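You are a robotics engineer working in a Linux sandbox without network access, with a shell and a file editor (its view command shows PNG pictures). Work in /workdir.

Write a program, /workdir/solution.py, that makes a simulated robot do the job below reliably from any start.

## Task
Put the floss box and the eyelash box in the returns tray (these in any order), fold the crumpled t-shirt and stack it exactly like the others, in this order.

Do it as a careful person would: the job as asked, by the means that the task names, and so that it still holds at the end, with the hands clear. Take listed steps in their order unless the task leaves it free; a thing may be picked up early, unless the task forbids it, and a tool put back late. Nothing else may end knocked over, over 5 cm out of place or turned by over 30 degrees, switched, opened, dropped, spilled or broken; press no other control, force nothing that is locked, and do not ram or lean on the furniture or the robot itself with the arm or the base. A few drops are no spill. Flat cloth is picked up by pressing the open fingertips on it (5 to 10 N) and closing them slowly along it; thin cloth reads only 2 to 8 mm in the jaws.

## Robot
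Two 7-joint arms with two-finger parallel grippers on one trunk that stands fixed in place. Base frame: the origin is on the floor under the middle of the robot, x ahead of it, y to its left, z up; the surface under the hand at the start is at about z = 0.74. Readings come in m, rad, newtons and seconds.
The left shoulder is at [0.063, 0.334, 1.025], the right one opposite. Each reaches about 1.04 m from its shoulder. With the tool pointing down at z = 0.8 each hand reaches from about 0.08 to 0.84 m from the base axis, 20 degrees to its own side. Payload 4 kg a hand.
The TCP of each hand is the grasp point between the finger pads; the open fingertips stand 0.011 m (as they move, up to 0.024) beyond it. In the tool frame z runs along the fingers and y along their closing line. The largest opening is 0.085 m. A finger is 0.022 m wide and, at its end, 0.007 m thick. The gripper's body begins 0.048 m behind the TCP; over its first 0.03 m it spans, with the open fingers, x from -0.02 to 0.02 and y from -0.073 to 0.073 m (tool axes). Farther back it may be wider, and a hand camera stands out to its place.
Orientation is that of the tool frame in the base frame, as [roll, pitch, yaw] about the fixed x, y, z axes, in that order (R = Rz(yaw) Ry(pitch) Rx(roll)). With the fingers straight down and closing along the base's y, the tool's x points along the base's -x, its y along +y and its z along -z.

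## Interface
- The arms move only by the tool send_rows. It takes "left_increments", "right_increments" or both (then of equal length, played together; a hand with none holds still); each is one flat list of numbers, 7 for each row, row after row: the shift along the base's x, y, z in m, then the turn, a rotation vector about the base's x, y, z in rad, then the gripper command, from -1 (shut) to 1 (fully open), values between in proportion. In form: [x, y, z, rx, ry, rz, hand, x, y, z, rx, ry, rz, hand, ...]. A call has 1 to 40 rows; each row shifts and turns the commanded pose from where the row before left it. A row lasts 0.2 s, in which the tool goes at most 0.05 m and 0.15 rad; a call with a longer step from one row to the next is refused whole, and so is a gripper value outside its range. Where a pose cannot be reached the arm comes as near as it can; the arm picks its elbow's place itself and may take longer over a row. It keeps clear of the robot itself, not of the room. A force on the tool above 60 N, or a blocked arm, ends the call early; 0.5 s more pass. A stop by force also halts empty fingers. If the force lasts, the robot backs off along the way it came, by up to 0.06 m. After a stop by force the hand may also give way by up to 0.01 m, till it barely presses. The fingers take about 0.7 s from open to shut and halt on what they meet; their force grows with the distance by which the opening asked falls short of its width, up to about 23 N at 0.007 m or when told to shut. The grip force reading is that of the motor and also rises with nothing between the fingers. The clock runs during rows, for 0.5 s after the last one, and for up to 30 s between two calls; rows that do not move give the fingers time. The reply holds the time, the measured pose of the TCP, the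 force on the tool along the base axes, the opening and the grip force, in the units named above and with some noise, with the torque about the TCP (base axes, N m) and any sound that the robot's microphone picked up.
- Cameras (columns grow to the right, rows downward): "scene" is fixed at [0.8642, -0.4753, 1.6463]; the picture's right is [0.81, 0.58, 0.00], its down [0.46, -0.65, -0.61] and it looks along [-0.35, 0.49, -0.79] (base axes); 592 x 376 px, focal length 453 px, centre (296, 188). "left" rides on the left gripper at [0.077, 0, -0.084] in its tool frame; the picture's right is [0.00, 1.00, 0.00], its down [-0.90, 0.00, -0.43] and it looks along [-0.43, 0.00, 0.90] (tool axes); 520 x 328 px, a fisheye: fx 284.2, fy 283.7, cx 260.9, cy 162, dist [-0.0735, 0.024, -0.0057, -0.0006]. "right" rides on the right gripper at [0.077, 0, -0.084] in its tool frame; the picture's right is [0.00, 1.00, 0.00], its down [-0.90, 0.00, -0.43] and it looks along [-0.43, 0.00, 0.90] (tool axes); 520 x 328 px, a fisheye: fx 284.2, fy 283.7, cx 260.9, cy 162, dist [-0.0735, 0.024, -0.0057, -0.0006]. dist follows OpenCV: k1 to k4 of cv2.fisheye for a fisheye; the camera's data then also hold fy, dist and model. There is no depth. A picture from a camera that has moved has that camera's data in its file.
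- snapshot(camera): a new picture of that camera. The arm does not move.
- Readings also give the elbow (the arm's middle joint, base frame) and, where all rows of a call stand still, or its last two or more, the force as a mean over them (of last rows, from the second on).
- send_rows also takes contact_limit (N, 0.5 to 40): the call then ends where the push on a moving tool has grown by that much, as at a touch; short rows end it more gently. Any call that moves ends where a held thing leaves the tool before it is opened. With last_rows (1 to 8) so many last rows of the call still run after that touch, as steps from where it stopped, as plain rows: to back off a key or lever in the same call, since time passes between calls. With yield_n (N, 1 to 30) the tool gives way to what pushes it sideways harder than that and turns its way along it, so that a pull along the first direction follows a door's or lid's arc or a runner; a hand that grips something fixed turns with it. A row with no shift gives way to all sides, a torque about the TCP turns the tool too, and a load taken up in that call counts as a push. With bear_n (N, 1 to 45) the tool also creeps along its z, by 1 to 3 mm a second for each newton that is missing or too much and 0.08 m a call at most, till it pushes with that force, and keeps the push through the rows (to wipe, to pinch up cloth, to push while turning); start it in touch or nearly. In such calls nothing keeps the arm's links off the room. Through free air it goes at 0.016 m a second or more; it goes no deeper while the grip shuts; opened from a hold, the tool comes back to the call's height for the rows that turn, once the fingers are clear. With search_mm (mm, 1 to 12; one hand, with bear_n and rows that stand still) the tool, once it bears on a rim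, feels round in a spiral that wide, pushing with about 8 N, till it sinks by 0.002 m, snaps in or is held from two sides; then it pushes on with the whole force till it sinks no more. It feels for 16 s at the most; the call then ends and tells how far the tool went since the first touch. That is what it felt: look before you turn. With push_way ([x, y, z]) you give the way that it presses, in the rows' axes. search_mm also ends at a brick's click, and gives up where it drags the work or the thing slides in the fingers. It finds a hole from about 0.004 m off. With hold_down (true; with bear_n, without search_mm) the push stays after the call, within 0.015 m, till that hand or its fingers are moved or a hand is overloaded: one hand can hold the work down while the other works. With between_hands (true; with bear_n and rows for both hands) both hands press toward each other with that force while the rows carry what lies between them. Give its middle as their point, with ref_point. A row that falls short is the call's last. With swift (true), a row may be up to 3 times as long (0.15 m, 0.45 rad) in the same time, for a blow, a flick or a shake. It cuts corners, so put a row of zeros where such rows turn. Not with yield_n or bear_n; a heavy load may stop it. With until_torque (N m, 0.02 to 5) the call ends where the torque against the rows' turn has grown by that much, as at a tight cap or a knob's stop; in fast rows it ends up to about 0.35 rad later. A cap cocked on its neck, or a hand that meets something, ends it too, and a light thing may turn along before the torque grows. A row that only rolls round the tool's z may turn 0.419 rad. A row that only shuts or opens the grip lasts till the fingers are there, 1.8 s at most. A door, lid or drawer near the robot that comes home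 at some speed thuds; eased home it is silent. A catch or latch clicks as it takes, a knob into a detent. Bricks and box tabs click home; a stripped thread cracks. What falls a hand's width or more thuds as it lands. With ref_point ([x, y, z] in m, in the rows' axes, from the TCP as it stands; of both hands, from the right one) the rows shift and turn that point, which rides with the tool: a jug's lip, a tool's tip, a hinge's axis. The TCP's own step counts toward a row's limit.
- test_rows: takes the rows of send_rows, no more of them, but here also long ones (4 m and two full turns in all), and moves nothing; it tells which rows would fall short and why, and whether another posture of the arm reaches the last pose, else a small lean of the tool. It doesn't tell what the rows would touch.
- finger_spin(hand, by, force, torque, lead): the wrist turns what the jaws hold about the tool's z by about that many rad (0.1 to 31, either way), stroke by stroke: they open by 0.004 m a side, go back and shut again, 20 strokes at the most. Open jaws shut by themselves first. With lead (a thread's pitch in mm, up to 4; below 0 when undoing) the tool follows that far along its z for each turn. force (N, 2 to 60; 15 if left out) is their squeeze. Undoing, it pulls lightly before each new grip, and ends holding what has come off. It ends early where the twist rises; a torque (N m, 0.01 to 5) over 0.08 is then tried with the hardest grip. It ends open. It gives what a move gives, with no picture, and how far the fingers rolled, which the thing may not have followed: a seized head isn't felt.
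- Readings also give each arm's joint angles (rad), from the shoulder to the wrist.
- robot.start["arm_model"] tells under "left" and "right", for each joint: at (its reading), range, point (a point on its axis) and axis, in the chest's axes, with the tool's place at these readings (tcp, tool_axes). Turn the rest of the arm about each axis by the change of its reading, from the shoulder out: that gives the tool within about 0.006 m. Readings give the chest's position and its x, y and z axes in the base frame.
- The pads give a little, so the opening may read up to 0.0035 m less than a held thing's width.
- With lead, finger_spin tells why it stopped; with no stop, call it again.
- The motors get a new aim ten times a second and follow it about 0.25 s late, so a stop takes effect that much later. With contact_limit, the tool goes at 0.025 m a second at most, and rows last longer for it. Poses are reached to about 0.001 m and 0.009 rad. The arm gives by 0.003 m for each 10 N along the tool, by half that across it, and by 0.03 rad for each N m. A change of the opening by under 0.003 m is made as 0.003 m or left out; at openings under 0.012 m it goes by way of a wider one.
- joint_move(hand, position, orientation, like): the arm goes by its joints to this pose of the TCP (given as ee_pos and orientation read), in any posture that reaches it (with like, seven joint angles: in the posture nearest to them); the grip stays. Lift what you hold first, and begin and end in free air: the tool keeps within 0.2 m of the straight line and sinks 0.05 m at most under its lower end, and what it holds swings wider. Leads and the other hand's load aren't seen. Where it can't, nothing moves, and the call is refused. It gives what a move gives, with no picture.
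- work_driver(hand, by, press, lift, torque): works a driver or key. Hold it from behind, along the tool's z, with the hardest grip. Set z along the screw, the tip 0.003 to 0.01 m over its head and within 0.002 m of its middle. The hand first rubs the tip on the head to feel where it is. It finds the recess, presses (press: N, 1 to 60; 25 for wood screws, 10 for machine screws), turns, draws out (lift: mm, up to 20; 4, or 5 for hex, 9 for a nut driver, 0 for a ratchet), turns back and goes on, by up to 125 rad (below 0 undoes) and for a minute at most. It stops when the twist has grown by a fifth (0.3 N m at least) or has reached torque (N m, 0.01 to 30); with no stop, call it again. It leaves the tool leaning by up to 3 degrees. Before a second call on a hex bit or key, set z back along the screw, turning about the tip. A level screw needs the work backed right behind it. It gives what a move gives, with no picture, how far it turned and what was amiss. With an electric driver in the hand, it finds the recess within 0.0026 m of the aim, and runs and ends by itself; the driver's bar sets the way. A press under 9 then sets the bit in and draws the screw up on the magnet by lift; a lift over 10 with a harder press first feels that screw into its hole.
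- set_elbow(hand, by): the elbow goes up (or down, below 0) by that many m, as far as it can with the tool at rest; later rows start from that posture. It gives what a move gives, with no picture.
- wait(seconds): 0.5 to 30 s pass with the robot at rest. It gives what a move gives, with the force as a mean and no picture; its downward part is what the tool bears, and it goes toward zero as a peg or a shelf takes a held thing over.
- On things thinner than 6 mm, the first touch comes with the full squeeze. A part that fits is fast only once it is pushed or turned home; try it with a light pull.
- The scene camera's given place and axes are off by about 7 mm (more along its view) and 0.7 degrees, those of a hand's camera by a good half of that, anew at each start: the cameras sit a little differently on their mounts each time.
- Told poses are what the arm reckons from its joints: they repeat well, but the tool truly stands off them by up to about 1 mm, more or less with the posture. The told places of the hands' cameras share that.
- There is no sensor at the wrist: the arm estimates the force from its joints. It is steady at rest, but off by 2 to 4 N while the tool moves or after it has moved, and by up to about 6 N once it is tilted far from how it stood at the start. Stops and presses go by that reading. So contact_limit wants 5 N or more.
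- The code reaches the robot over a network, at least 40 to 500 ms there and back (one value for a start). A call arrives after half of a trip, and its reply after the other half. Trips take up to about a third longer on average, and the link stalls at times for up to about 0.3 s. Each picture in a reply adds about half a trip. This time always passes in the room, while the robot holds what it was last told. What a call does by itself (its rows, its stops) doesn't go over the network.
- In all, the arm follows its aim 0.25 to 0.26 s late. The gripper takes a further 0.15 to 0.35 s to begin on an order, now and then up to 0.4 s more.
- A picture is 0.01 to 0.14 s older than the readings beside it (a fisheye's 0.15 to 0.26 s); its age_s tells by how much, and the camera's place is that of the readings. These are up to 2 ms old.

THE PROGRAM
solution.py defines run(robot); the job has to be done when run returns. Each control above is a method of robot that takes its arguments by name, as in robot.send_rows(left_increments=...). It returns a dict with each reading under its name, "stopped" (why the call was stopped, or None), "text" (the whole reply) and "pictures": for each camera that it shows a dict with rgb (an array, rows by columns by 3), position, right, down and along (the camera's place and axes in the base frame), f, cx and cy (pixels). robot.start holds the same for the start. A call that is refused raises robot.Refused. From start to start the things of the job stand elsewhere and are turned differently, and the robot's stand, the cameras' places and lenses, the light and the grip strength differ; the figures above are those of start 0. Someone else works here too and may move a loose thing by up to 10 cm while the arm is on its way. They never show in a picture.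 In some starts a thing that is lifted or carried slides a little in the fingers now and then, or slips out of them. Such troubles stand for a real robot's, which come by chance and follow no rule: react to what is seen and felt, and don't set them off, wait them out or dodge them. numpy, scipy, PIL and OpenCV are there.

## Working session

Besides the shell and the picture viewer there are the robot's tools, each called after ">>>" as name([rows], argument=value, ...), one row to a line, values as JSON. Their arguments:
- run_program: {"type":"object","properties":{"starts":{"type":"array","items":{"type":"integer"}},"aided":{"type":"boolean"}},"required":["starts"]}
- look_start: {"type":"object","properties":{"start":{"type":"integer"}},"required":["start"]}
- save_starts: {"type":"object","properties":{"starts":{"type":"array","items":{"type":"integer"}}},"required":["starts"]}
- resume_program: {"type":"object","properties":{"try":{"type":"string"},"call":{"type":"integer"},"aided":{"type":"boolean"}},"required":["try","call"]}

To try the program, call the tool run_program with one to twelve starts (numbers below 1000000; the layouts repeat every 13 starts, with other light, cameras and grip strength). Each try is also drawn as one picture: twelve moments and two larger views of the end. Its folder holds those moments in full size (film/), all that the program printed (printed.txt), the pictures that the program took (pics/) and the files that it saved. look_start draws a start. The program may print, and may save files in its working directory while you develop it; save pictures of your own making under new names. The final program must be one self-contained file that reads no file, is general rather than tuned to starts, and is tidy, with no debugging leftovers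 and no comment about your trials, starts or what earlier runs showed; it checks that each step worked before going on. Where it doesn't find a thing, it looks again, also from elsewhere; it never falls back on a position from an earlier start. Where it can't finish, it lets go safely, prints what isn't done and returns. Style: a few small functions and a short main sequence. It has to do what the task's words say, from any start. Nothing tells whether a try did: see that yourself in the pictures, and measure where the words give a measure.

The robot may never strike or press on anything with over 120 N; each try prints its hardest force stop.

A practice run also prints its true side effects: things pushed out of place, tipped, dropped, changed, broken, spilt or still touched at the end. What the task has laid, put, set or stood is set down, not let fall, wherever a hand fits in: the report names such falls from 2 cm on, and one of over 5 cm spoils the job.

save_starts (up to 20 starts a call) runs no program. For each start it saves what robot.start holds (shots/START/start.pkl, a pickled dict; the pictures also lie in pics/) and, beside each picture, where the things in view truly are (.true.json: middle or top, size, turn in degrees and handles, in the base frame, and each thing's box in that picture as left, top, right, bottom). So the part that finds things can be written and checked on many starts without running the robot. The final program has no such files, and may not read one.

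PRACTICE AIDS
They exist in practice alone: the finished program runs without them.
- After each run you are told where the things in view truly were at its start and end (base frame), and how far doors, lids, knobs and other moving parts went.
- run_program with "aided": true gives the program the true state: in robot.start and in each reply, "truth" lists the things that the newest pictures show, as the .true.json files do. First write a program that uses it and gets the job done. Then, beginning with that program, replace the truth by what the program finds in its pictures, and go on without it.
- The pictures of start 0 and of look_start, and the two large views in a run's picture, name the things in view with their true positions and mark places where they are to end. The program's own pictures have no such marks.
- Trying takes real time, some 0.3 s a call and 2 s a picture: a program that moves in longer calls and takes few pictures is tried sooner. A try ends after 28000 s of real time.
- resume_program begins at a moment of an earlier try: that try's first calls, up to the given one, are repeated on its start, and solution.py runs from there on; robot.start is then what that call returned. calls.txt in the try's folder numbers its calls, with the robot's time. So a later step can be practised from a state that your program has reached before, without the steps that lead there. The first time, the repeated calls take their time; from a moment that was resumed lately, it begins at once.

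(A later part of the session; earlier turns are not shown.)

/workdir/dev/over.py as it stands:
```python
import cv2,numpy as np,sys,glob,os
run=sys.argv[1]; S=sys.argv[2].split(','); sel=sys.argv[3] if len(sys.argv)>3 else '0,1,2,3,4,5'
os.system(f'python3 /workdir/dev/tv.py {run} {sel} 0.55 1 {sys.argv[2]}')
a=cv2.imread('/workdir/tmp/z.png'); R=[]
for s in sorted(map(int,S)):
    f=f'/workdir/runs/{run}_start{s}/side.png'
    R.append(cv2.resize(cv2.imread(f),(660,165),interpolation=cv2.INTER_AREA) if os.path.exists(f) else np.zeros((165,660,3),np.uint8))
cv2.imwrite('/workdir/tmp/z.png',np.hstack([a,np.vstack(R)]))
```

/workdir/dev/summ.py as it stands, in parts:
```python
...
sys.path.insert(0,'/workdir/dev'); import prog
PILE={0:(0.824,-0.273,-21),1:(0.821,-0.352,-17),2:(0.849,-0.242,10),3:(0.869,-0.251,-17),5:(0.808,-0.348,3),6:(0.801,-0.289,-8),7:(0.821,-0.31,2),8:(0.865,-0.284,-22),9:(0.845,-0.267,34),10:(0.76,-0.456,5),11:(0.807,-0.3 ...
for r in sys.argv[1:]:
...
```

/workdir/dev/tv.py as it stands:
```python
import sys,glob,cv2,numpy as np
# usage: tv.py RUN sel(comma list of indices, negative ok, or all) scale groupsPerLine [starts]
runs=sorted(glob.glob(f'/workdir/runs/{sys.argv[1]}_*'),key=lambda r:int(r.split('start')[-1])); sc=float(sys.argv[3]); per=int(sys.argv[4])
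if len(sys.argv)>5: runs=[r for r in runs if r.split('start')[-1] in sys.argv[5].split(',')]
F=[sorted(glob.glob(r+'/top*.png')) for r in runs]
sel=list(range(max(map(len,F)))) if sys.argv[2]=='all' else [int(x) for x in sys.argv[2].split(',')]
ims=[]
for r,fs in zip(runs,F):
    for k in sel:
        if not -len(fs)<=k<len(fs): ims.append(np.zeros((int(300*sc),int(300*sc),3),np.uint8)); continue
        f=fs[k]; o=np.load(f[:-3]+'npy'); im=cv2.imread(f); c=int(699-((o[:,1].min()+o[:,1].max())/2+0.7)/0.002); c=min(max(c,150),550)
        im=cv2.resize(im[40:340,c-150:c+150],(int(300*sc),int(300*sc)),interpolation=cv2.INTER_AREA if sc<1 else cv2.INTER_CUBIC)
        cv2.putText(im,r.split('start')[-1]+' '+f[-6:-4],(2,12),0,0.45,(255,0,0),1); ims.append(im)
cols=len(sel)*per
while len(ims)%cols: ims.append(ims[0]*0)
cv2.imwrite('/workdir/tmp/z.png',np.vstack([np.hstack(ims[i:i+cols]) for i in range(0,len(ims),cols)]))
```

>>> run_program(starts=[2,3,4,14,18,20,29,32,47,49,50,51], aided=true)

```text
start 2: the program ran to its end; ended at 279 s after 160 calls; force stops 0; side effects: none; picture: runs/035_start2/film.png
truly, at the start (base frame, m): floss box middle [0.573, 0.348, 0.752], turned 25.0 degrees; returns top [0.758, 0.358, 0.744], turned -56.0 degrees; eyelash box middle [0.572, -0.317, 0.75], turned -167.0 degrees; pink t-shirt middle [0.672, 0.094, 0.752], its own corners (two of the hem, then the upper outer ends) [[0.812, 0.171, 0.763], [0.619, 0.092, 0.771], [0.637, -0.148, 0.741], [0.544, 0.169, 0.753]], the middle of its top edge [0.728, 0.088, 0.742], 42% lying open; returns tray middle [0.758, 0.358, 0.76], turned -56.0 degrees; folded pink t-shirt middle [0.849, -0.242, 0.792], turned -80.0 degrees; folded pink t-shirt middle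 [0.849, -0.237, 0.771], turned -79.0 degrees; folded pink t-shirt middle [0.857, -0.242, 0.75], turned -81.0 degrees
truly, at the end (base frame, m): floss box middle [0.793, 0.381, 0.756], turned 123.0 degrees; returns top [0.758, 0.358, 0.744], turned -56.0 degrees; eyelash box middle [0.725, 0.338, 0.754], turned -147.0 degrees; pink t-shirt middle [0.84, -0.245, 0.816], its own corners (two of the hem, then the upper outer ends) [[0.897, -0.202, 0.812], [0.913, -0.226, 0.815], [0.879, -0.205, 0.821], [0.901, -0.269, 0.823]], the middle of its top edge [0.949, -0.237, 0.804], 27% lying open; folded pink t-shirt middle [0.849, -0.242, 0.792], turned -80.0 degrees; folded pink t-shirt middle [0.849, -0.237, 0.771], turned -79.0 degrees; folded pink t-shirt middle [0.857, -0.242, 0.75], turned -81.0 degrees; returns tray middle [0.758, 0.358, 0.76], turned -56.0 degrees

start 3: the program ran to its end; ended at 342 s after 187 calls; force stops 0; side effects: none; picture: runs/035_start3/film.png
truly, at the start (base frame, m): floss box middle [0.562, 0.297, 0.752], turned -5.0 degrees; returns top [0.746, 0.31, 0.744], turned -76.0 degrees; eyelash box middle [0.604, -0.387, 0.75], turned -173.0 degrees; pink t-shirt middle [0.701, 0.046, 0.752], its own corners (two of the hem, then the upper outer ends) [[0.856, 0.083, 0.762], [0.649, 0.058, 0.771], [0.603, -0.178, 0.741], [0.597, 0.153, 0.753]], the middle of its top edge [0.753, 0.026, 0.742], 42% lying open; returns tray middle [0.746, 0.31, 0.76], turned -76.0 degrees
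truly, at the end (base frame, m): floss box middle [0.783, 0.318, 0.756], turned 104.0 degrees; returns top [0.746, 0.31, 0.744], turned -76.0 degrees; eyelash box middle [0.705, 0.297, 0.754], turned -166.0 degrees; pink t-shirt middle [0.855, -0.247, 0.817], its own corners (two of the hem, then the upper outer ends) [[0.923, -0.241, 0.807], [0.881, -0.27, 0.822], [0.911, -0.251, 0.803], [0.904, -0.296, 0.815]], the middle of its top edge [0.97, -0.281, 0.804], 29% lying open; folded pink t-shirt middle [0.872, -0.253, 0.792], turned -107.0 degrees; folded pink t-shirt middle [0.869, -0.257, 0.771], turned -106.0 degrees; folded pink t-shirt middle [0.873, -0.262, 0.75], turned -108.0 degrees; returns tray middle [0.746, 0.31, 0.76], turned -76.0 degrees
Trying again: the eyelash box is not in the fingers

start 4: the program ran to its end; ended at 343 s after 177 calls; force stops 0; side effects: none; picture: runs/035_start4/film.png
truly, at the start (base frame, m): floss box middle [0.588, 0.247, 0.752], turned -18.0 degrees; returns top [0.753, 0.304, 0.744], turned -64.0 degrees; eyelash box middle [0.616, -0.31, 0.75], turned 159.0 degrees; pink t-shirt middle [0.743, 0.032, 0.752], its own corners (two of the hem, then the upper outer ends) [[0.894, 0.083, 0.762], [0.69, 0.04, 0.771], [0.666, -0.2, 0.741], [0.63, 0.129, 0.753]], the middle of its top edge [0.797, 0.017, 0.742], 42% lying open; returns tray middle [0.753, 0.304, 0.76], turned -64.0 degrees
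truly, at the end (base frame, m): floss box middle [0.788, 0.323, 0.756], turned 116.0 degrees; returns top [0.753, 0.304, 0.744], turned -64.0 degrees; eyelash box middle [0.714, 0.286, 0.754], turned -154.0 degrees; pink t-shirt middle [0.851, -0.409, 0.818], its own corners (two of the hem, then the upper outer ends) [[0.916, -0.345, 0.814], [0.925, -0.409, 0.82], [0.914, -0.369, 0.824], [0.898, -0.421, 0.822]], the middle of its top edge [0.96, -0.389, 0.807], 25% lying open; folded pink t-shirt middle [0.856, -0.404, 0.792], turned -79.0 degrees; folded pink t-shirt middle [0.856, -0.399, 0.771], turned -78.0 degrees; folded pink t-shirt middle [0.864, -0.403, 0.75], turned -81.0 degrees; returns tray middle [0.753, 0.304, 0.76], turned -64.0 degrees
Trying again: the eyelash box is not in the fingers

start 14: the program ran to its end; ended at 245 s after 188 calls; force stops 1, the hardest at 60 N; side effects: bear tees was pushed out of place; picture: runs/035_start14/film.png
truly, at the start (base frame, m): floss box middle [0.56, 0.291, 0.752], turned -7.0 degrees; returns top [0.754, 0.329, 0.744], turned -75.0 degrees; eyelash box middle [0.607, -0.238, 0.75], turned 172.0 degrees; pink t-shirt middle [0.715, 0.03, 0.752], its own corners (two of the hem, then the upper outer ends) [[0.812, 0.156, 0.763], [0.667, 0.007, 0.771], [0.78, -0.206, 0.741], [0.568, 0.048, 0.753]], the middle of its top edge [0.769, 0.047, 0.742], 42% lying open; returns tray middle [0.754, 0.329, 0.76], turned -75.0 degrees
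truly, at the end (base frame, m): floss box middle [0.791, 0.344, 0.756], turned 105.0 degrees; returns top [0.754, 0.329, 0.744], turned -75.0 degrees; eyelash box middle [0.714, 0.321, 0.754], turned -164.0 degrees; pink t-shirt middle [0.751, 0.004, 0.749], its own corners (two of the hem, then the upper outer ends) [[0.583, 0.187, 0.742], [0.553, -0.136, 0.75], [0.778, -0.221, 0.778], [0.803, 0.222, 0.741]], the middle of its top edge [0.77, -0.006, 0.746], 65% lying open; returns tray middle [0.754, 0.329, 0.76], turned -75.0 degrees; folded pink t-shirt middle [0.88, -0.276, 0.787], turned -73.0 degrees; folded pink t-shirt middle [0.857, -0.325, 0.762], turned -83.0 degrees
Trying again: a hand did not reach its place
Trying again: a move was stopped: stopped in row 6 (left hand): the arm was blocked (arm near the other arm); the commanded pose is now the measured one
Trying again: a hand did not reach its place
Trying again: a side of the shirt did not fold
Trying again: a hand did not reach its place
Trying again: a hand did not reach its place
Trying again: a move was stopped: stopped in row 6 (left hand): the arm was blocked (arm near the other arm); the commanded pose is now the measured one
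Trying again: a side of the shirt did not fold
Trying again: a hand did not reach its place
Trying again: a move was stopped: stopped in row 6 (left hand): the arm was blocked (arm near the other arm); the commanded pose is now the measured one
Trying again: a hand did not reach its place
Trying again: a side of the shirt did not fold
Not done: t-shirt folded and stacked (the shirt did not get onto the pile)

start 18: the program ran to its end; ended at 317 s after 146 calls; force stops 0; side effects: none; picture: runs/035_start18/film.png
truly, at the start (base frame, m): floss box middle [0.583, 0.322, 0.752], turned -11.0 degrees; returns top [0.747, 0.352, 0.744], turned -57.0 degrees; eyelash box middle [0.573, -0.231, 0.75], turned -143.0 degrees; pink t-shirt middle [0.677, 0.02, 0.752], its own corners (two of the hem, then the upper outer ends) [[0.791, 0.131, 0.763], [0.626, 0.004, 0.771], [0.708, -0.222, 0.741], [0.533, 0.058, 0.753]], the middle of its top edge [0.732, 0.03, 0.742], 42% lying open; returns tray middle [0.747, 0.352, 0.76], turned -57.0 degrees
truly, at the end (base frame, m): floss box middle [0.781, 0.374, 0.756], turned 122.0 degrees; returns top [0.747, 0.352, 0.744], turned -57.0 degrees; eyelash box middle [0.714, 0.332, 0.754], turned -147.0 degrees; pink t-shirt middle [0.792, -0.355, 0.816], its own corners (two of the hem, then the upper outer ends) [[0.887, -0.318, 0.807], [0.848, -0.364, 0.812], [0.841, -0.333, 0.817], [0.857, -0.377, 0.82]], the middle of its top edge [0.9, -0.373, 0.804], 28% lying open; folded pink t-shirt middle [0.808, -0.348, 0.792], turned -87.0 degrees; folded pink t-shirt middle [0.809, -0.345, 0.771], turned -86.0 degrees; folded pink t-shirt middle [0.816, -0.352, 0.75], turned -89.0 degrees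; returns tray middle [0.747, 0.352, 0.76], turned -57.0 degrees

start 20: the program ran to its end; ended at 294 s after 161 calls; force stops 0; side effects: none; picture: runs/035_start20/film.png
truly, at the start (base frame, m): floss box middle [0.569, 0.292, 0.752], turned -9.0 degrees; returns top [0.726, 0.322, 0.744], turned -91.0 degrees; eyelash box middle [0.625, -0.354, 0.75], turned -159.0 degrees; pink t-shirt middle [0.698, 0.085, 0.752], its own corners (two of the hem, then the upper outer ends) [[0.841, 0.155, 0.763], [0.645, 0.086, 0.771], [0.652, -0.155, 0.741], [0.574, 0.167, 0.753]], the middle of its top edge [0.754, 0.077, 0.742], 42% lying open; returns tray middle [0.726, 0.322, 0.76], turned -91.0 degrees
truly, at the end (base frame, m): floss box middle [0.763, 0.324, 0.756], turned 90.0 degrees; returns top [0.726, 0.322, 0.744], turned -91.0 degrees; eyelash box middle [0.682, 0.322, 0.754], turned 180.0 degrees; pink t-shirt middle [0.814, -0.302, 0.818], its own corners (two of the hem, then the upper outer ends) [[0.864, -0.257, 0.812], [0.88, -0.306, 0.813], [0.872, -0.273, 0.811], [0.89, -0.293, 0.821]], the middle of its top edge [0.917, -0.289, 0.804], 27% lying open; folded pink t-shirt middle [0.821, -0.309, 0.792], turned -88.0 degrees; folded pink t-shirt middle [0.822, -0.308, 0.771], turned -87.0 degrees; folded pink t-shirt middle [0.827, -0.315, 0.75], turned -90.0 degrees; returns tray middle [0.726, 0.322, 0.76], turned -91.0 degrees

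start 29: the program ran to its end; ended at 376 s after 188 calls; force stops 0; side effects: none; picture: runs/035_start29/film.png
truly, at the start (base frame, m): floss box middle [0.562, 0.297, 0.752], turned -5.0 degrees; returns top [0.746, 0.31, 0.744], turned -76.0 degrees; eyelash box middle [0.604, -0.387, 0.75], turned -173.0 degrees; pink t-shirt middle [0.701, 0.046, 0.752], its own corners (two of the hem, then the upper outer ends) [[0.856, 0.083, 0.762], [0.649, 0.058, 0.771], [0.603, -0.178, 0.741], [0.597, 0.153, 0.753]], the middle of its top edge [0.753, 0.026, 0.742], 42% lying open; returns tray middle [0.746, 0.31, 0.76], turned -76.0 degrees; folded pink t-shirt middle [0.872, -0.253, 0.792], turned -107.0 degrees; folded pink t-shirt middle [0.869, -0.257, 0.771], turned -106.0 degrees; folded pink t-shirt middle [0.873, -0.262, 0.75], turned -108.0 degrees
truly, at the end (base frame, m): floss box middle [0.785, 0.32, 0.756], turned 104.0 degrees; returns top [0.746, 0.31, 0.744], turned -76.0 degrees; eyelash box middle [0.707, 0.3, 0.754], turned -166.0 degrees; pink t-shirt middle [0.864, -0.253, 0.815], its own corners (two of the hem, then the upper outer ends) [[0.956, -0.25, 0.807], [0.924, -0.288, 0.813], [0.942, -0.242, 0.81], [0.908, -0.307, 0.818]], the middle of its top edge [0.973, -0.289, 0.804], 29% lying open; folded pink t-shirt middle [0.872, -0.253, 0.792], turned -107.0 degrees; folded pink t-shirt middle [0.87, -0.256, 0.771], turned -106.0 degrees; folded pink t-shirt middle [0.874, -0.261, 0.75], turned -109.0 degrees; returns tray middle [0.746, 0.31, 0.76], turned -76.0 degrees
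Trying again: the eyelash box is not in the fingers

start 32: the program ran to its end; ended at 283 s after 146 calls; force stops 0; side effects: none; picture: runs/035_start32/film.png
truly, at the start (base frame, m): floss box middle [0.574, 0.383, 0.752], turned -17.0 degrees; returns top [0.742, 0.448, 0.744], turned -115.0 degrees; eyelash box middle [0.598, -0.225, 0.75], turned 175.0 degrees; pink t-shirt middle [0.707, 0.141, 0.752], its own corners (two of the hem, then the upper outer ends) [[0.858, 0.189, 0.762], [0.654, 0.148, 0.771], [0.628, -0.091, 0.741], [0.595, 0.238, 0.753]], the middle of its top edge [0.761, 0.125, 0.742], 42% lying open; returns tray middle [0.742, 0.448, 0.76], turned -115.0 degrees
truly, at the end (base frame, m): floss box middle [0.779, 0.43, 0.756], turned 65.0 degrees; returns top [0.742, 0.448, 0.744], turned -115.0 degrees; eyelash box middle [0.708, 0.465, 0.754], turned -25.0 degrees; pink t-shirt middle [0.777, -0.287, 0.816], its own corners (two of the hem, then the upper outer ends) [[0.865, -0.271, 0.804], [0.836, -0.309, 0.809], [0.838, -0.282, 0.81], [0.818, -0.323, 0.823]], the middle of its top edge [0.894, -0.293, 0.806], 27% lying open; folded pink t-shirt middle [0.801, -0.289, 0.792], turned -98.0 degrees; folded pink t-shirt middle [0.8, -0.294, 0.771], turned -97.0 degrees; folded pink t-shirt middle [0.805, -0.303, 0.75], turned -99.0 degrees; returns tray middle [0.742, 0.448, 0.76], turned -115.0 degrees

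start 47: the program ran to its end; ended at 325 s after 172 calls; force stops 0; side effects: none; picture: runs/035_start47/film.png
truly, at the start (base frame, m): floss box middle [0.552, 0.221, 0.752], turned -20.0 degrees; returns top [0.719, 0.387, 0.744], turned -89.0 degrees; eyelash box middle [0.6, -0.345, 0.75], turned -172.0 degrees; pink t-shirt middle [0.77, 0.035, 0.752], its own corners (two of the hem, then the upper outer ends) [[0.924, 0.075, 0.763], [0.717, 0.046, 0.771], [0.677, -0.191, 0.741], [0.664, 0.14, 0.753]], the middle of its top edge [0.822, 0.016, 0.742], 42% lying open; returns tray middle [0.719, 0.387, 0.76], turned -89.0 degrees
truly, at the end (base frame, m): floss box middle [0.755, 0.386, 0.756], turned 90.0 degrees; returns top [0.719, 0.387, 0.744], turned -89.0 degrees; eyelash box middle [0.678, 0.386, 0.754], turned 180.0 degrees; pink t-shirt middle [0.858, -0.273, 0.815], its own corners (two of the hem, then the upper outer ends) [[0.948, -0.275, 0.811], [0.933, -0.311, 0.811], [0.917, -0.275, 0.811], [0.901, -0.329, 0.816]], the middle of its top edge [0.97, -0.302, 0.804], 30% lying open; folded pink t-shirt middle [0.865, -0.284, 0.792], turned -112.0 degrees; folded pink t-shirt middle [0.862, -0.283, 0.771], turned -111.0 degrees; folded pink t-shirt middle [0.866, -0.289, 0.75], turned -113.0 degrees; returns tray middle [0.719, 0.387, 0.76], turned -89.0 degrees
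Trying again: the fingers did not get round the eyelash box

start 49: the program ran to its end; ended at 288 s after 161 calls; force stops 0; side effects: none; picture: runs/035_start49/film.png
truly, at the start (base frame, m): floss box middle [0.578, 0.235, 0.752], turned -15.0 degrees; returns top [0.739, 0.258, 0.744], turned -108.0 degrees; eyelash box middle [0.573, -0.362, 0.75], turned 164.0 degrees; pink t-shirt middle [0.743, -0.013, 0.752], its own corners (two of the hem, then the upper outer ends) [[0.876, 0.074, 0.763], [0.69, -0.019, 0.771], [0.726, -0.257, 0.741], [0.61, 0.053, 0.753]], the middle of its top edge [0.799, -0.015, 0.742], 42% lying open; returns tray middle [0.739, 0.258, 0.76], turned -108.0 degrees
truly, at the end (base frame, m): floss box middle [0.78, 0.247, 0.756], turned 72.0 degrees; returns top [0.739, 0.258, 0.744], turned -108.0 degrees; eyelash box middle [0.704, 0.271, 0.754], turned -18.0 degrees; pink t-shirt middle [0.748, -0.461, 0.817], its own corners (two of the hem, then the upper outer ends) [[0.843, -0.437, 0.804], [0.804, -0.45, 0.815], [0.809, -0.457, 0.826], [0.818, -0.487, 0.819]], the middle of its top edge [0.853, -0.483, 0.804], 27% lying open; folded pink t-shirt middle [0.76, -0.456, 0.792], turned -85.0 degrees; folded pink t-shirt middle [0.761, -0.452, 0.771], turned -84.0 degrees; folded pink t-shirt middle [0.768, -0.459, 0.75], turned -87.0 degrees; returns tray middle [0.739, 0.258, 0.76], turned -108.0 degrees

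start 50: the program ran to its end; ended at 338 s after 164 calls; force stops 0; side effects: none; picture: runs/035_start50/film.png
truly, at the start (base frame, m): floss box middle [0.565, 0.236, 0.752], turned 15.0 degrees; returns top [0.745, 0.4, 0.744], turned -109.0 degrees; eyelash box middle [0.614, -0.287, 0.75], turned -179.0 degrees; pink t-shirt middle [0.701, 0.024, 0.752], its own corners (two of the hem, then the upper outer ends) [[0.836, 0.109, 0.762], [0.648, 0.019, 0.771], [0.68, -0.219, 0.741], [0.568, 0.092, 0.753]], the middle of its top edge [0.757, 0.022, 0.742], 42% lying open; returns tray middle [0.745, 0.4, 0.76], turned -109.0 degrees
truly, at the end (base frame, m): floss box middle [0.784, 0.39, 0.756], turned 71.0 degrees; returns top [0.745, 0.4, 0.744], turned -109.0 degrees; eyelash box middle [0.708, 0.412, 0.754], turned -19.0 degrees; pink t-shirt middle [0.799, -0.372, 0.815], its own corners (two of the hem, then the upper outer ends) [[0.865, -0.346, 0.804], [0.862, -0.372, 0.812], [0.86, -0.358, 0.813], [0.876, -0.369, 0.813]], the middle of its top edge [0.91, -0.388, 0.804], 30% lying open; folded pink t-shirt middle [0.807, -0.368, 0.792], turned -95.0 degrees; folded pink t-shirt middle [0.806, -0.371, 0.771], turned -93.0 degrees; folded pink t-shirt middle [0.811, -0.379, 0.75], turned -96.0 degrees; returns tray middle [0.745, 0.4, 0.76], turned -109.0 degrees
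Not done: t-shirt folded and stacked (the shirt does not lie square on the pile)

start 51: the program ran to its end; ended at 275 s after 161 calls; force stops 0; side effects: none; picture: runs/035_start51/film.png
truly, at the start (base frame, m): floss box middle [0.604, 0.231, 0.752], turned -15.0 degrees; returns top [0.728, 0.4, 0.744], turned -92.0 degrees; eyelash box middle [0.571, -0.399, 0.75], turned 153.0 degrees; pink t-shirt middle [0.658, 0.046, 0.752], its own corners (two of the hem, then the upper outer ends) [[0.799, 0.119, 0.763], [0.604, 0.045, 0.771], [0.617, -0.196, 0.741], [0.532, 0.124, 0.753]], the middle of its top edge [0.713, 0.039, 0.742], 42% lying open; returns tray middle [0.728, 0.4, 0.76], turned -92.0 degrees
truly, at the end (base frame, m): floss box middle [0.767, 0.404, 0.756], turned 88.0 degrees; returns top [0.728, 0.4, 0.744], turned -92.0 degrees; eyelash box middle [0.692, 0.408, 0.754], turned 178.0 degrees; pink t-shirt middle [0.809, -0.335, 0.816], its own corners (two of the hem, then the upper outer ends) [[0.897, -0.361, 0.808], [0.863, -0.384, 0.823], [0.87, -0.35, 0.819], [0.846, -0.388, 0.818]], the middle of its top edge [0.882, -0.398, 0.804], 25% lying open; folded pink t-shirt middle [0.829, -0.346, 0.792], turned -122.0 degrees; folded pink t-shirt middle [0.826, -0.341, 0.771], turned -121.0 degrees; folded pink t-shirt middle [0.828, -0.349, 0.75], turned -123.0 degrees; returns tray middle [0.728, 0.4, 0.76], turned -92.0 degrees
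```

```bash
cd /workdir; sed -i 's/5:(0.808/4:(0.856,-0.404,11),5:(0.808/; s/0:(0.824,-0.273,-21)/0:(0.824,-0.273,-21)/; s/3:(0.869,-0.251,-17)/3:(0.872,-0.253,-17)/' dev/summ.py; python3 dev/summ.py 035; python3 dev/over.py 035 2,3,4,18,20,29,32,47,49,50,51 1,2,-4,-3,-2
```

```text
   2 L2  TOP 33 28 42 35 strip [0.446 0.172] packet [0.224 0.194] w 0.174..0.19
      corners [[90, 91], [-99, 77], [-106, -86], [90, -108]] neck [99, -12] hem [[54, 31], [66, 5]] seen [-0.111 -0.108] [0.11  0.093]
   3 L3  TOP 27 28 41 36 strip [0.445 0.174] packet [0.238 0.2  ] w 0.174..0.192
      corners [[-120, 81], [-116, -80], [95, -86], [96, 89]] neck [102, 2] hem [[45, 26], [14, -14]] seen [-0.12  -0.101] [0.115 0.095]
   4 L4  TOP 30 29 44 40 strip [0.437 0.167] packet [0.233 0.192] w 0.162..0.182
      corners [[102, 77], [-102, 70], [-100, -73], [105, -94]] neck [105, -5] hem [[70, 46], [67, -18]] seen [-0.11  -0.101] [0.116 0.084]
  14 L1  TOP 42 42 42 42 strip 
  18 L5  TOP 35 28 42 35 strip [0.448 0.178] packet [0.22  0.207] w 0.17..0.202
      corners [[-81, 84], [-126, -74], [68, -122], [96, 85]] neck [91, -30] hem [[80, 26], [39, -18]] seen [-0.124 -0.115] [0.109 0.089]
  20 L7  TOP 34 27 39 41 strip [0.447 0.189] packet [0.236 0.224] w 0.186..0.222
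      corners [[83, 110], [-122, 79], [-73, -73], [102, -81]] neck [97, 18] hem [[45, 51], [59, 2]] seen [-0.117 -0.086] [0.118 0.106]
  29 L3  TOP 37 27 39 34 strip [0.444 0.175] packet [0.239 0.197] w 0.174..0.194
      corners [[-103, 85], [-111, -77], [96, -112], [103, 90]] neck [107, -5] hem [[79, 27], [60, -18]] seen [-0.116 -0.111] [0.119 0.09 ]
  32 L6  TOP 30 29 39 38 strip [0.449 0.178] packet [0.219 0.202] w 0.178..0.2
      corners [[-107, 82], [-119, -92], [70, -93], [81, 96]] neck [93, 9] hem [[61, 27], [37, -15]] seen [-0.123 -0.103] [0.103 0.1  ]
  47 L8  TOP 28 25 46 31 strip [0.444 0.172] packet [0.235 0.206] w 0.172..0.2
      corners [[-120, 76], [-103, -79], [98, -96], [83, 115]] neck [104, 23] hem [[74, 39], [73, 0]] seen [-0.119 -0.096] [0.121 0.108]
  49 L10 TOP 30 29 45 38 strip [0.442 0.177] packet [0.232 0.201] w 0.17..0.198
      corners [[-97, 88], [-126, -68], [75, -121], [96, 80]] neck [90, -35] hem [[84, 12], [44, 2]] seen [-0.123 -0.116] [0.109 0.085]
  50 L11 TOP 31 22 39 34 strip [0.446 0.186] packet [0.229 0.225] w 0.182..0.222
      corners [[-92, 75], [-107, -95], [92, -116], [80, 111]] neck [104, -11] hem [[56, 27], [55, 1]] seen [-0.119 -0.117] [0.112 0.11 ]
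  51 L12 TOP 33 26 40 38 strip [0.446 0.174] packet [0.214 0.2  ] w 0.174..0.198
      corners [[-101, 78], [-119, -73], [78, -94], [73, 92]] neck [73, -16] hem [[66, 23], [49, -14]] seen [-0.122 -0.102] [0.101 0.097]
```

View /workdir/tmp/z.png

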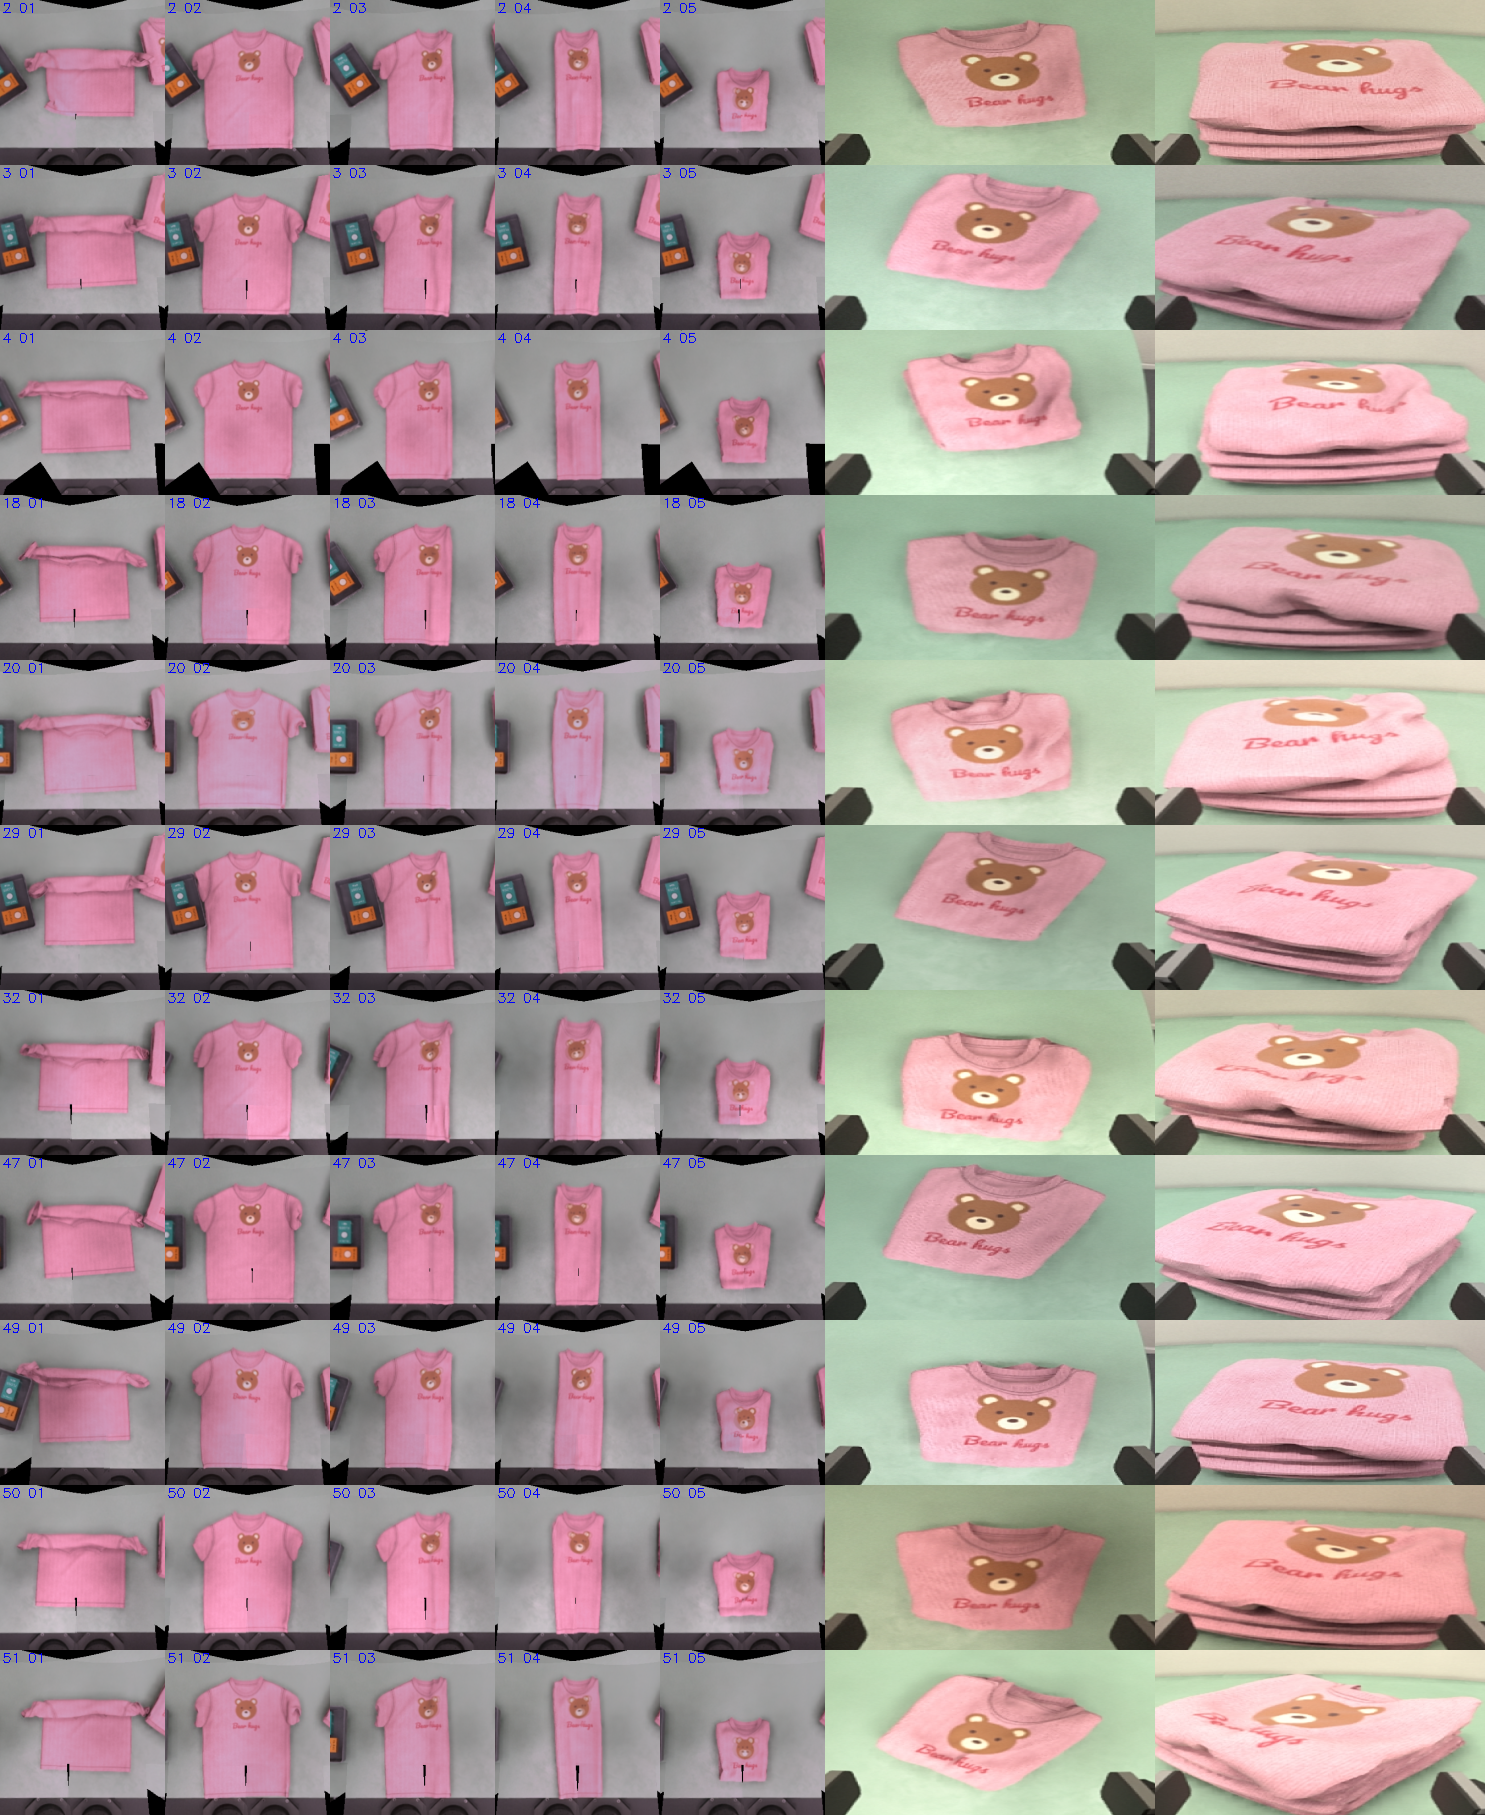

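```bash
cd /workdir; grep -v 'mean force' runs/035_start14/log.txt | grep -v 'fit\|box' | cut -c1-330 | sed -n 2,32p; python3 - <<'E'
import cv2,glob,numpy as np
r='runs/035_start14'
fs=sorted(glob.glob(r+'/pics/*_scene.png'))[:4]; print(fs)
a=np.hstack([cv2.imread(f)[:,100:500] for f in fs])
b=np.hstack([cv2.resize(cv2.imread(r+f'/top0{k}.png'),(800,411)) for k in (0,1)])
cv2.imwrite('tmp/z.png',np.vstack([a,b]))
E
```

```text
[15 28s] pile [ 0.822 -0.352] -15.6 [0.222 0.183] 0.801 [0.1   0.107]
[15 28s] table 0.5 0.504 0.015000000000000152
[68 109s] top00 own [[0.813, 0.156, 0.763], [0.667, 0.007, 0.771], [0.78, -0.206, 0.741], [0.568, 0.048, 0.753]] neck [0.769, 0.047, 0.742] open 0.42 TOP 0.788
[68 109s] hem [ 0.679 -0.06 ] 24.2 0.232 [[-0.051, 0.163], [0.02, -0.176]] 0.264 0.06
[68 109s] tips [[0.562, 0.054], [0.776, -0.212]] 30.81707599825714 {'left': (array([0.574, 0.055]), array([180.,   0.,   4.])), 'right': (array([ 0.773, -0.201]), array([180., -25.,   0.]))}
[70 114s] short {'left': (array([0.574, 0.055, 0.759]), array([0.574, 0.055, 0.76 ]), [0.471, 0.955, -0.038, 1.302, 0.045, 0.894, -0.59]), 'right': (array([ 0.765, -0.201,  0.762]), array([ 0.767, -0.2  ,  0.777]), [0.089, 1.007, -0.284, 1.286, 0.733, 0.529, -0.771])}
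[72 117s] missed ['right']
[77 125s] snap
[77 125s] hold {'left': (0.0037, [-0.1, 3.8, 1.8], 4.4), 'right': (0.0019, [-4.8, 1.5, 8.3], 20.7)}
[79 132s] hang (0.17, 0.22) 0.22
[80 132s] snap
[80 132s] hold {'left': (0.004, [-2.0, -1.9, 1.5], 4.7), 'right': (0.0019, [-1.4, 2.5, 0.4], 21.2)}
[86 140s] top01 own [[0.583, 0.187, 0.742], [0.553, -0.136, 0.75], [0.778, -0.221, 0.778], [0.803, 0.222, 0.741]] neck [0.77, -0.006, 0.746] open 0.65 TOP 0.782
[86 140s] hem [0.57  0.025] -4.9 0.33 [[0.002, 0.166], [-0.0, -0.159]] 0.494 0.1202
[86 140s] collar [0.0047 0.2829 0.05  ] [0.275 0.275 0.274 0.273 0.274 0.273 0.274 0.273 0.273 0.274 0.273 0.274
 0.273 0.272 0.274 0.273 0.272 0.271 0.27  0.269 0.268]
[87 143s] ! send_rows None ['left hand out of reach, approached as far as the arm can: row 7 (row 7: the arm would meet the other arm; short by 0.038 m and 0.052 rad)']
[87 143s] short {'left': (array([ 0.809, -0.029,  0.934]), array([ 0.788, -0.005,  0.957]), [0.651, 0.848, 0.202, 1.14, 0.41, 0.499, -0.799]), 'right': (array([ 0.577, -0.054,  0.937]), array([ 0.577, -0.055,  0.936]), [0.274, 0.553, -0.454, 1.648, 0.684, 0.693, -0.923])}
[88 144s] ! send_rows None ['left hand out of reach, approached as far as the arm can: row 1 (row 1: the arm would meet the other arm; short by 0.025 m and 0.035 rad)']
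[88 144s] short {'left': (array([ 0.809, -0.029,  0.934]), array([ 0.796, -0.014,  0.949]), [0.67, 0.878, 0.229, 1.127, 0.422, 0.463, -0.824]), 'right': (array([ 0.577, -0.054,  0.937]), array([ 0.577, -0.054,  0.936]), [0.271, 0.553, -0.459, 1.648, 0.682, 0.691, -0.915])}
[92 148s] ! send_rows None ['right hand out of reach, approached as far as the arm can: row 1 (row 1: the arm would meet the other arm; short by 0.013 m and 0.0 rad)']
[92 148s] short {'right': (array([ 0.577, -0.054,  0.95 ]), array([ 0.577, -0.054,  0.937]), [0.272, 0.548, -0.456, 1.656, 0.688, 0.679, -0.922])}
[93 149s] ! send_rows None ['right hand out of reach, approached as far as the arm can: row 1 (row 1: the arm would meet the other arm; short by 0.013 m and 0.0 rad)']
[93 149s] short {'right': (array([ 0.577, -0.054,  0.95 ]), array([ 0.577, -0.054,  0.937]), [0.272, 0.548, -0.456, 1.658, 0.688, 0.679, -0.923])}
[96 151s] top02 own [[0.583, 0.187, 0.742], [0.553, -0.136, 0.75], [0.778, -0.221, 0.778], [0.803, 0.222, 0.741]] neck [0.77, -0.006, 0.746] open 0.65 TOP 0.782
[96 151s] fold -1 [0.57  0.024] -4.5 0.33
[96 151s] collar [ 0.0047  0.2834 -0.018 ] [0.272 0.272 0.273 0.274 0.273 0.274 0.275 0.275 0.274 0.273 0.273 0.274
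 0.273 0.274 0.273 0.273 0.274 0.273 0.274 0.273 0.273]
[97 155s] ! send_rows stopped in row 6 (left hand): the arm was blocked (arm near the other arm); the commanded pose is now the measured one ['left hand out of reach, approached as far as the arm can: row 6 (row 6: the arm would meet the other arm; short by 0.037 m and 0.035 rad)', 'right hand out of reach, approached as far as 
[104 161s] top03 own [[0.583, 0.187, 0.742], [0.553, -0.136, 0.75], [0.778, -0.221, 0.778], [0.803, 0.222, 0.741]] neck [0.77, -0.006, 0.746] open 0.65 TOP 0.782
[104 161s] fold -1 [0.571 0.025] -4.9 0.33
['runs/035_start14/pics/000_scene.png', 'runs/035_start14/pics/096_scene.png', 'runs/035_start14/pics/099_scene.png']Traceback (most recent call last):
  File "<stdin>", line 6, in <module>
    return _nx.concatenate(arrs, 0, dtype=dtype, casting=casting)
           ~~~~~~~~~~~~~~~^^^^^^^^^^^^^^^^^^^^^^^^^^^^^^^^^^^^^^^
ValueError: all the input array dimensions except for the concatenation axis must match exactly, but along dimension 1, the array at index 0 has size 1200 and the array at index 1 has size 1600
```

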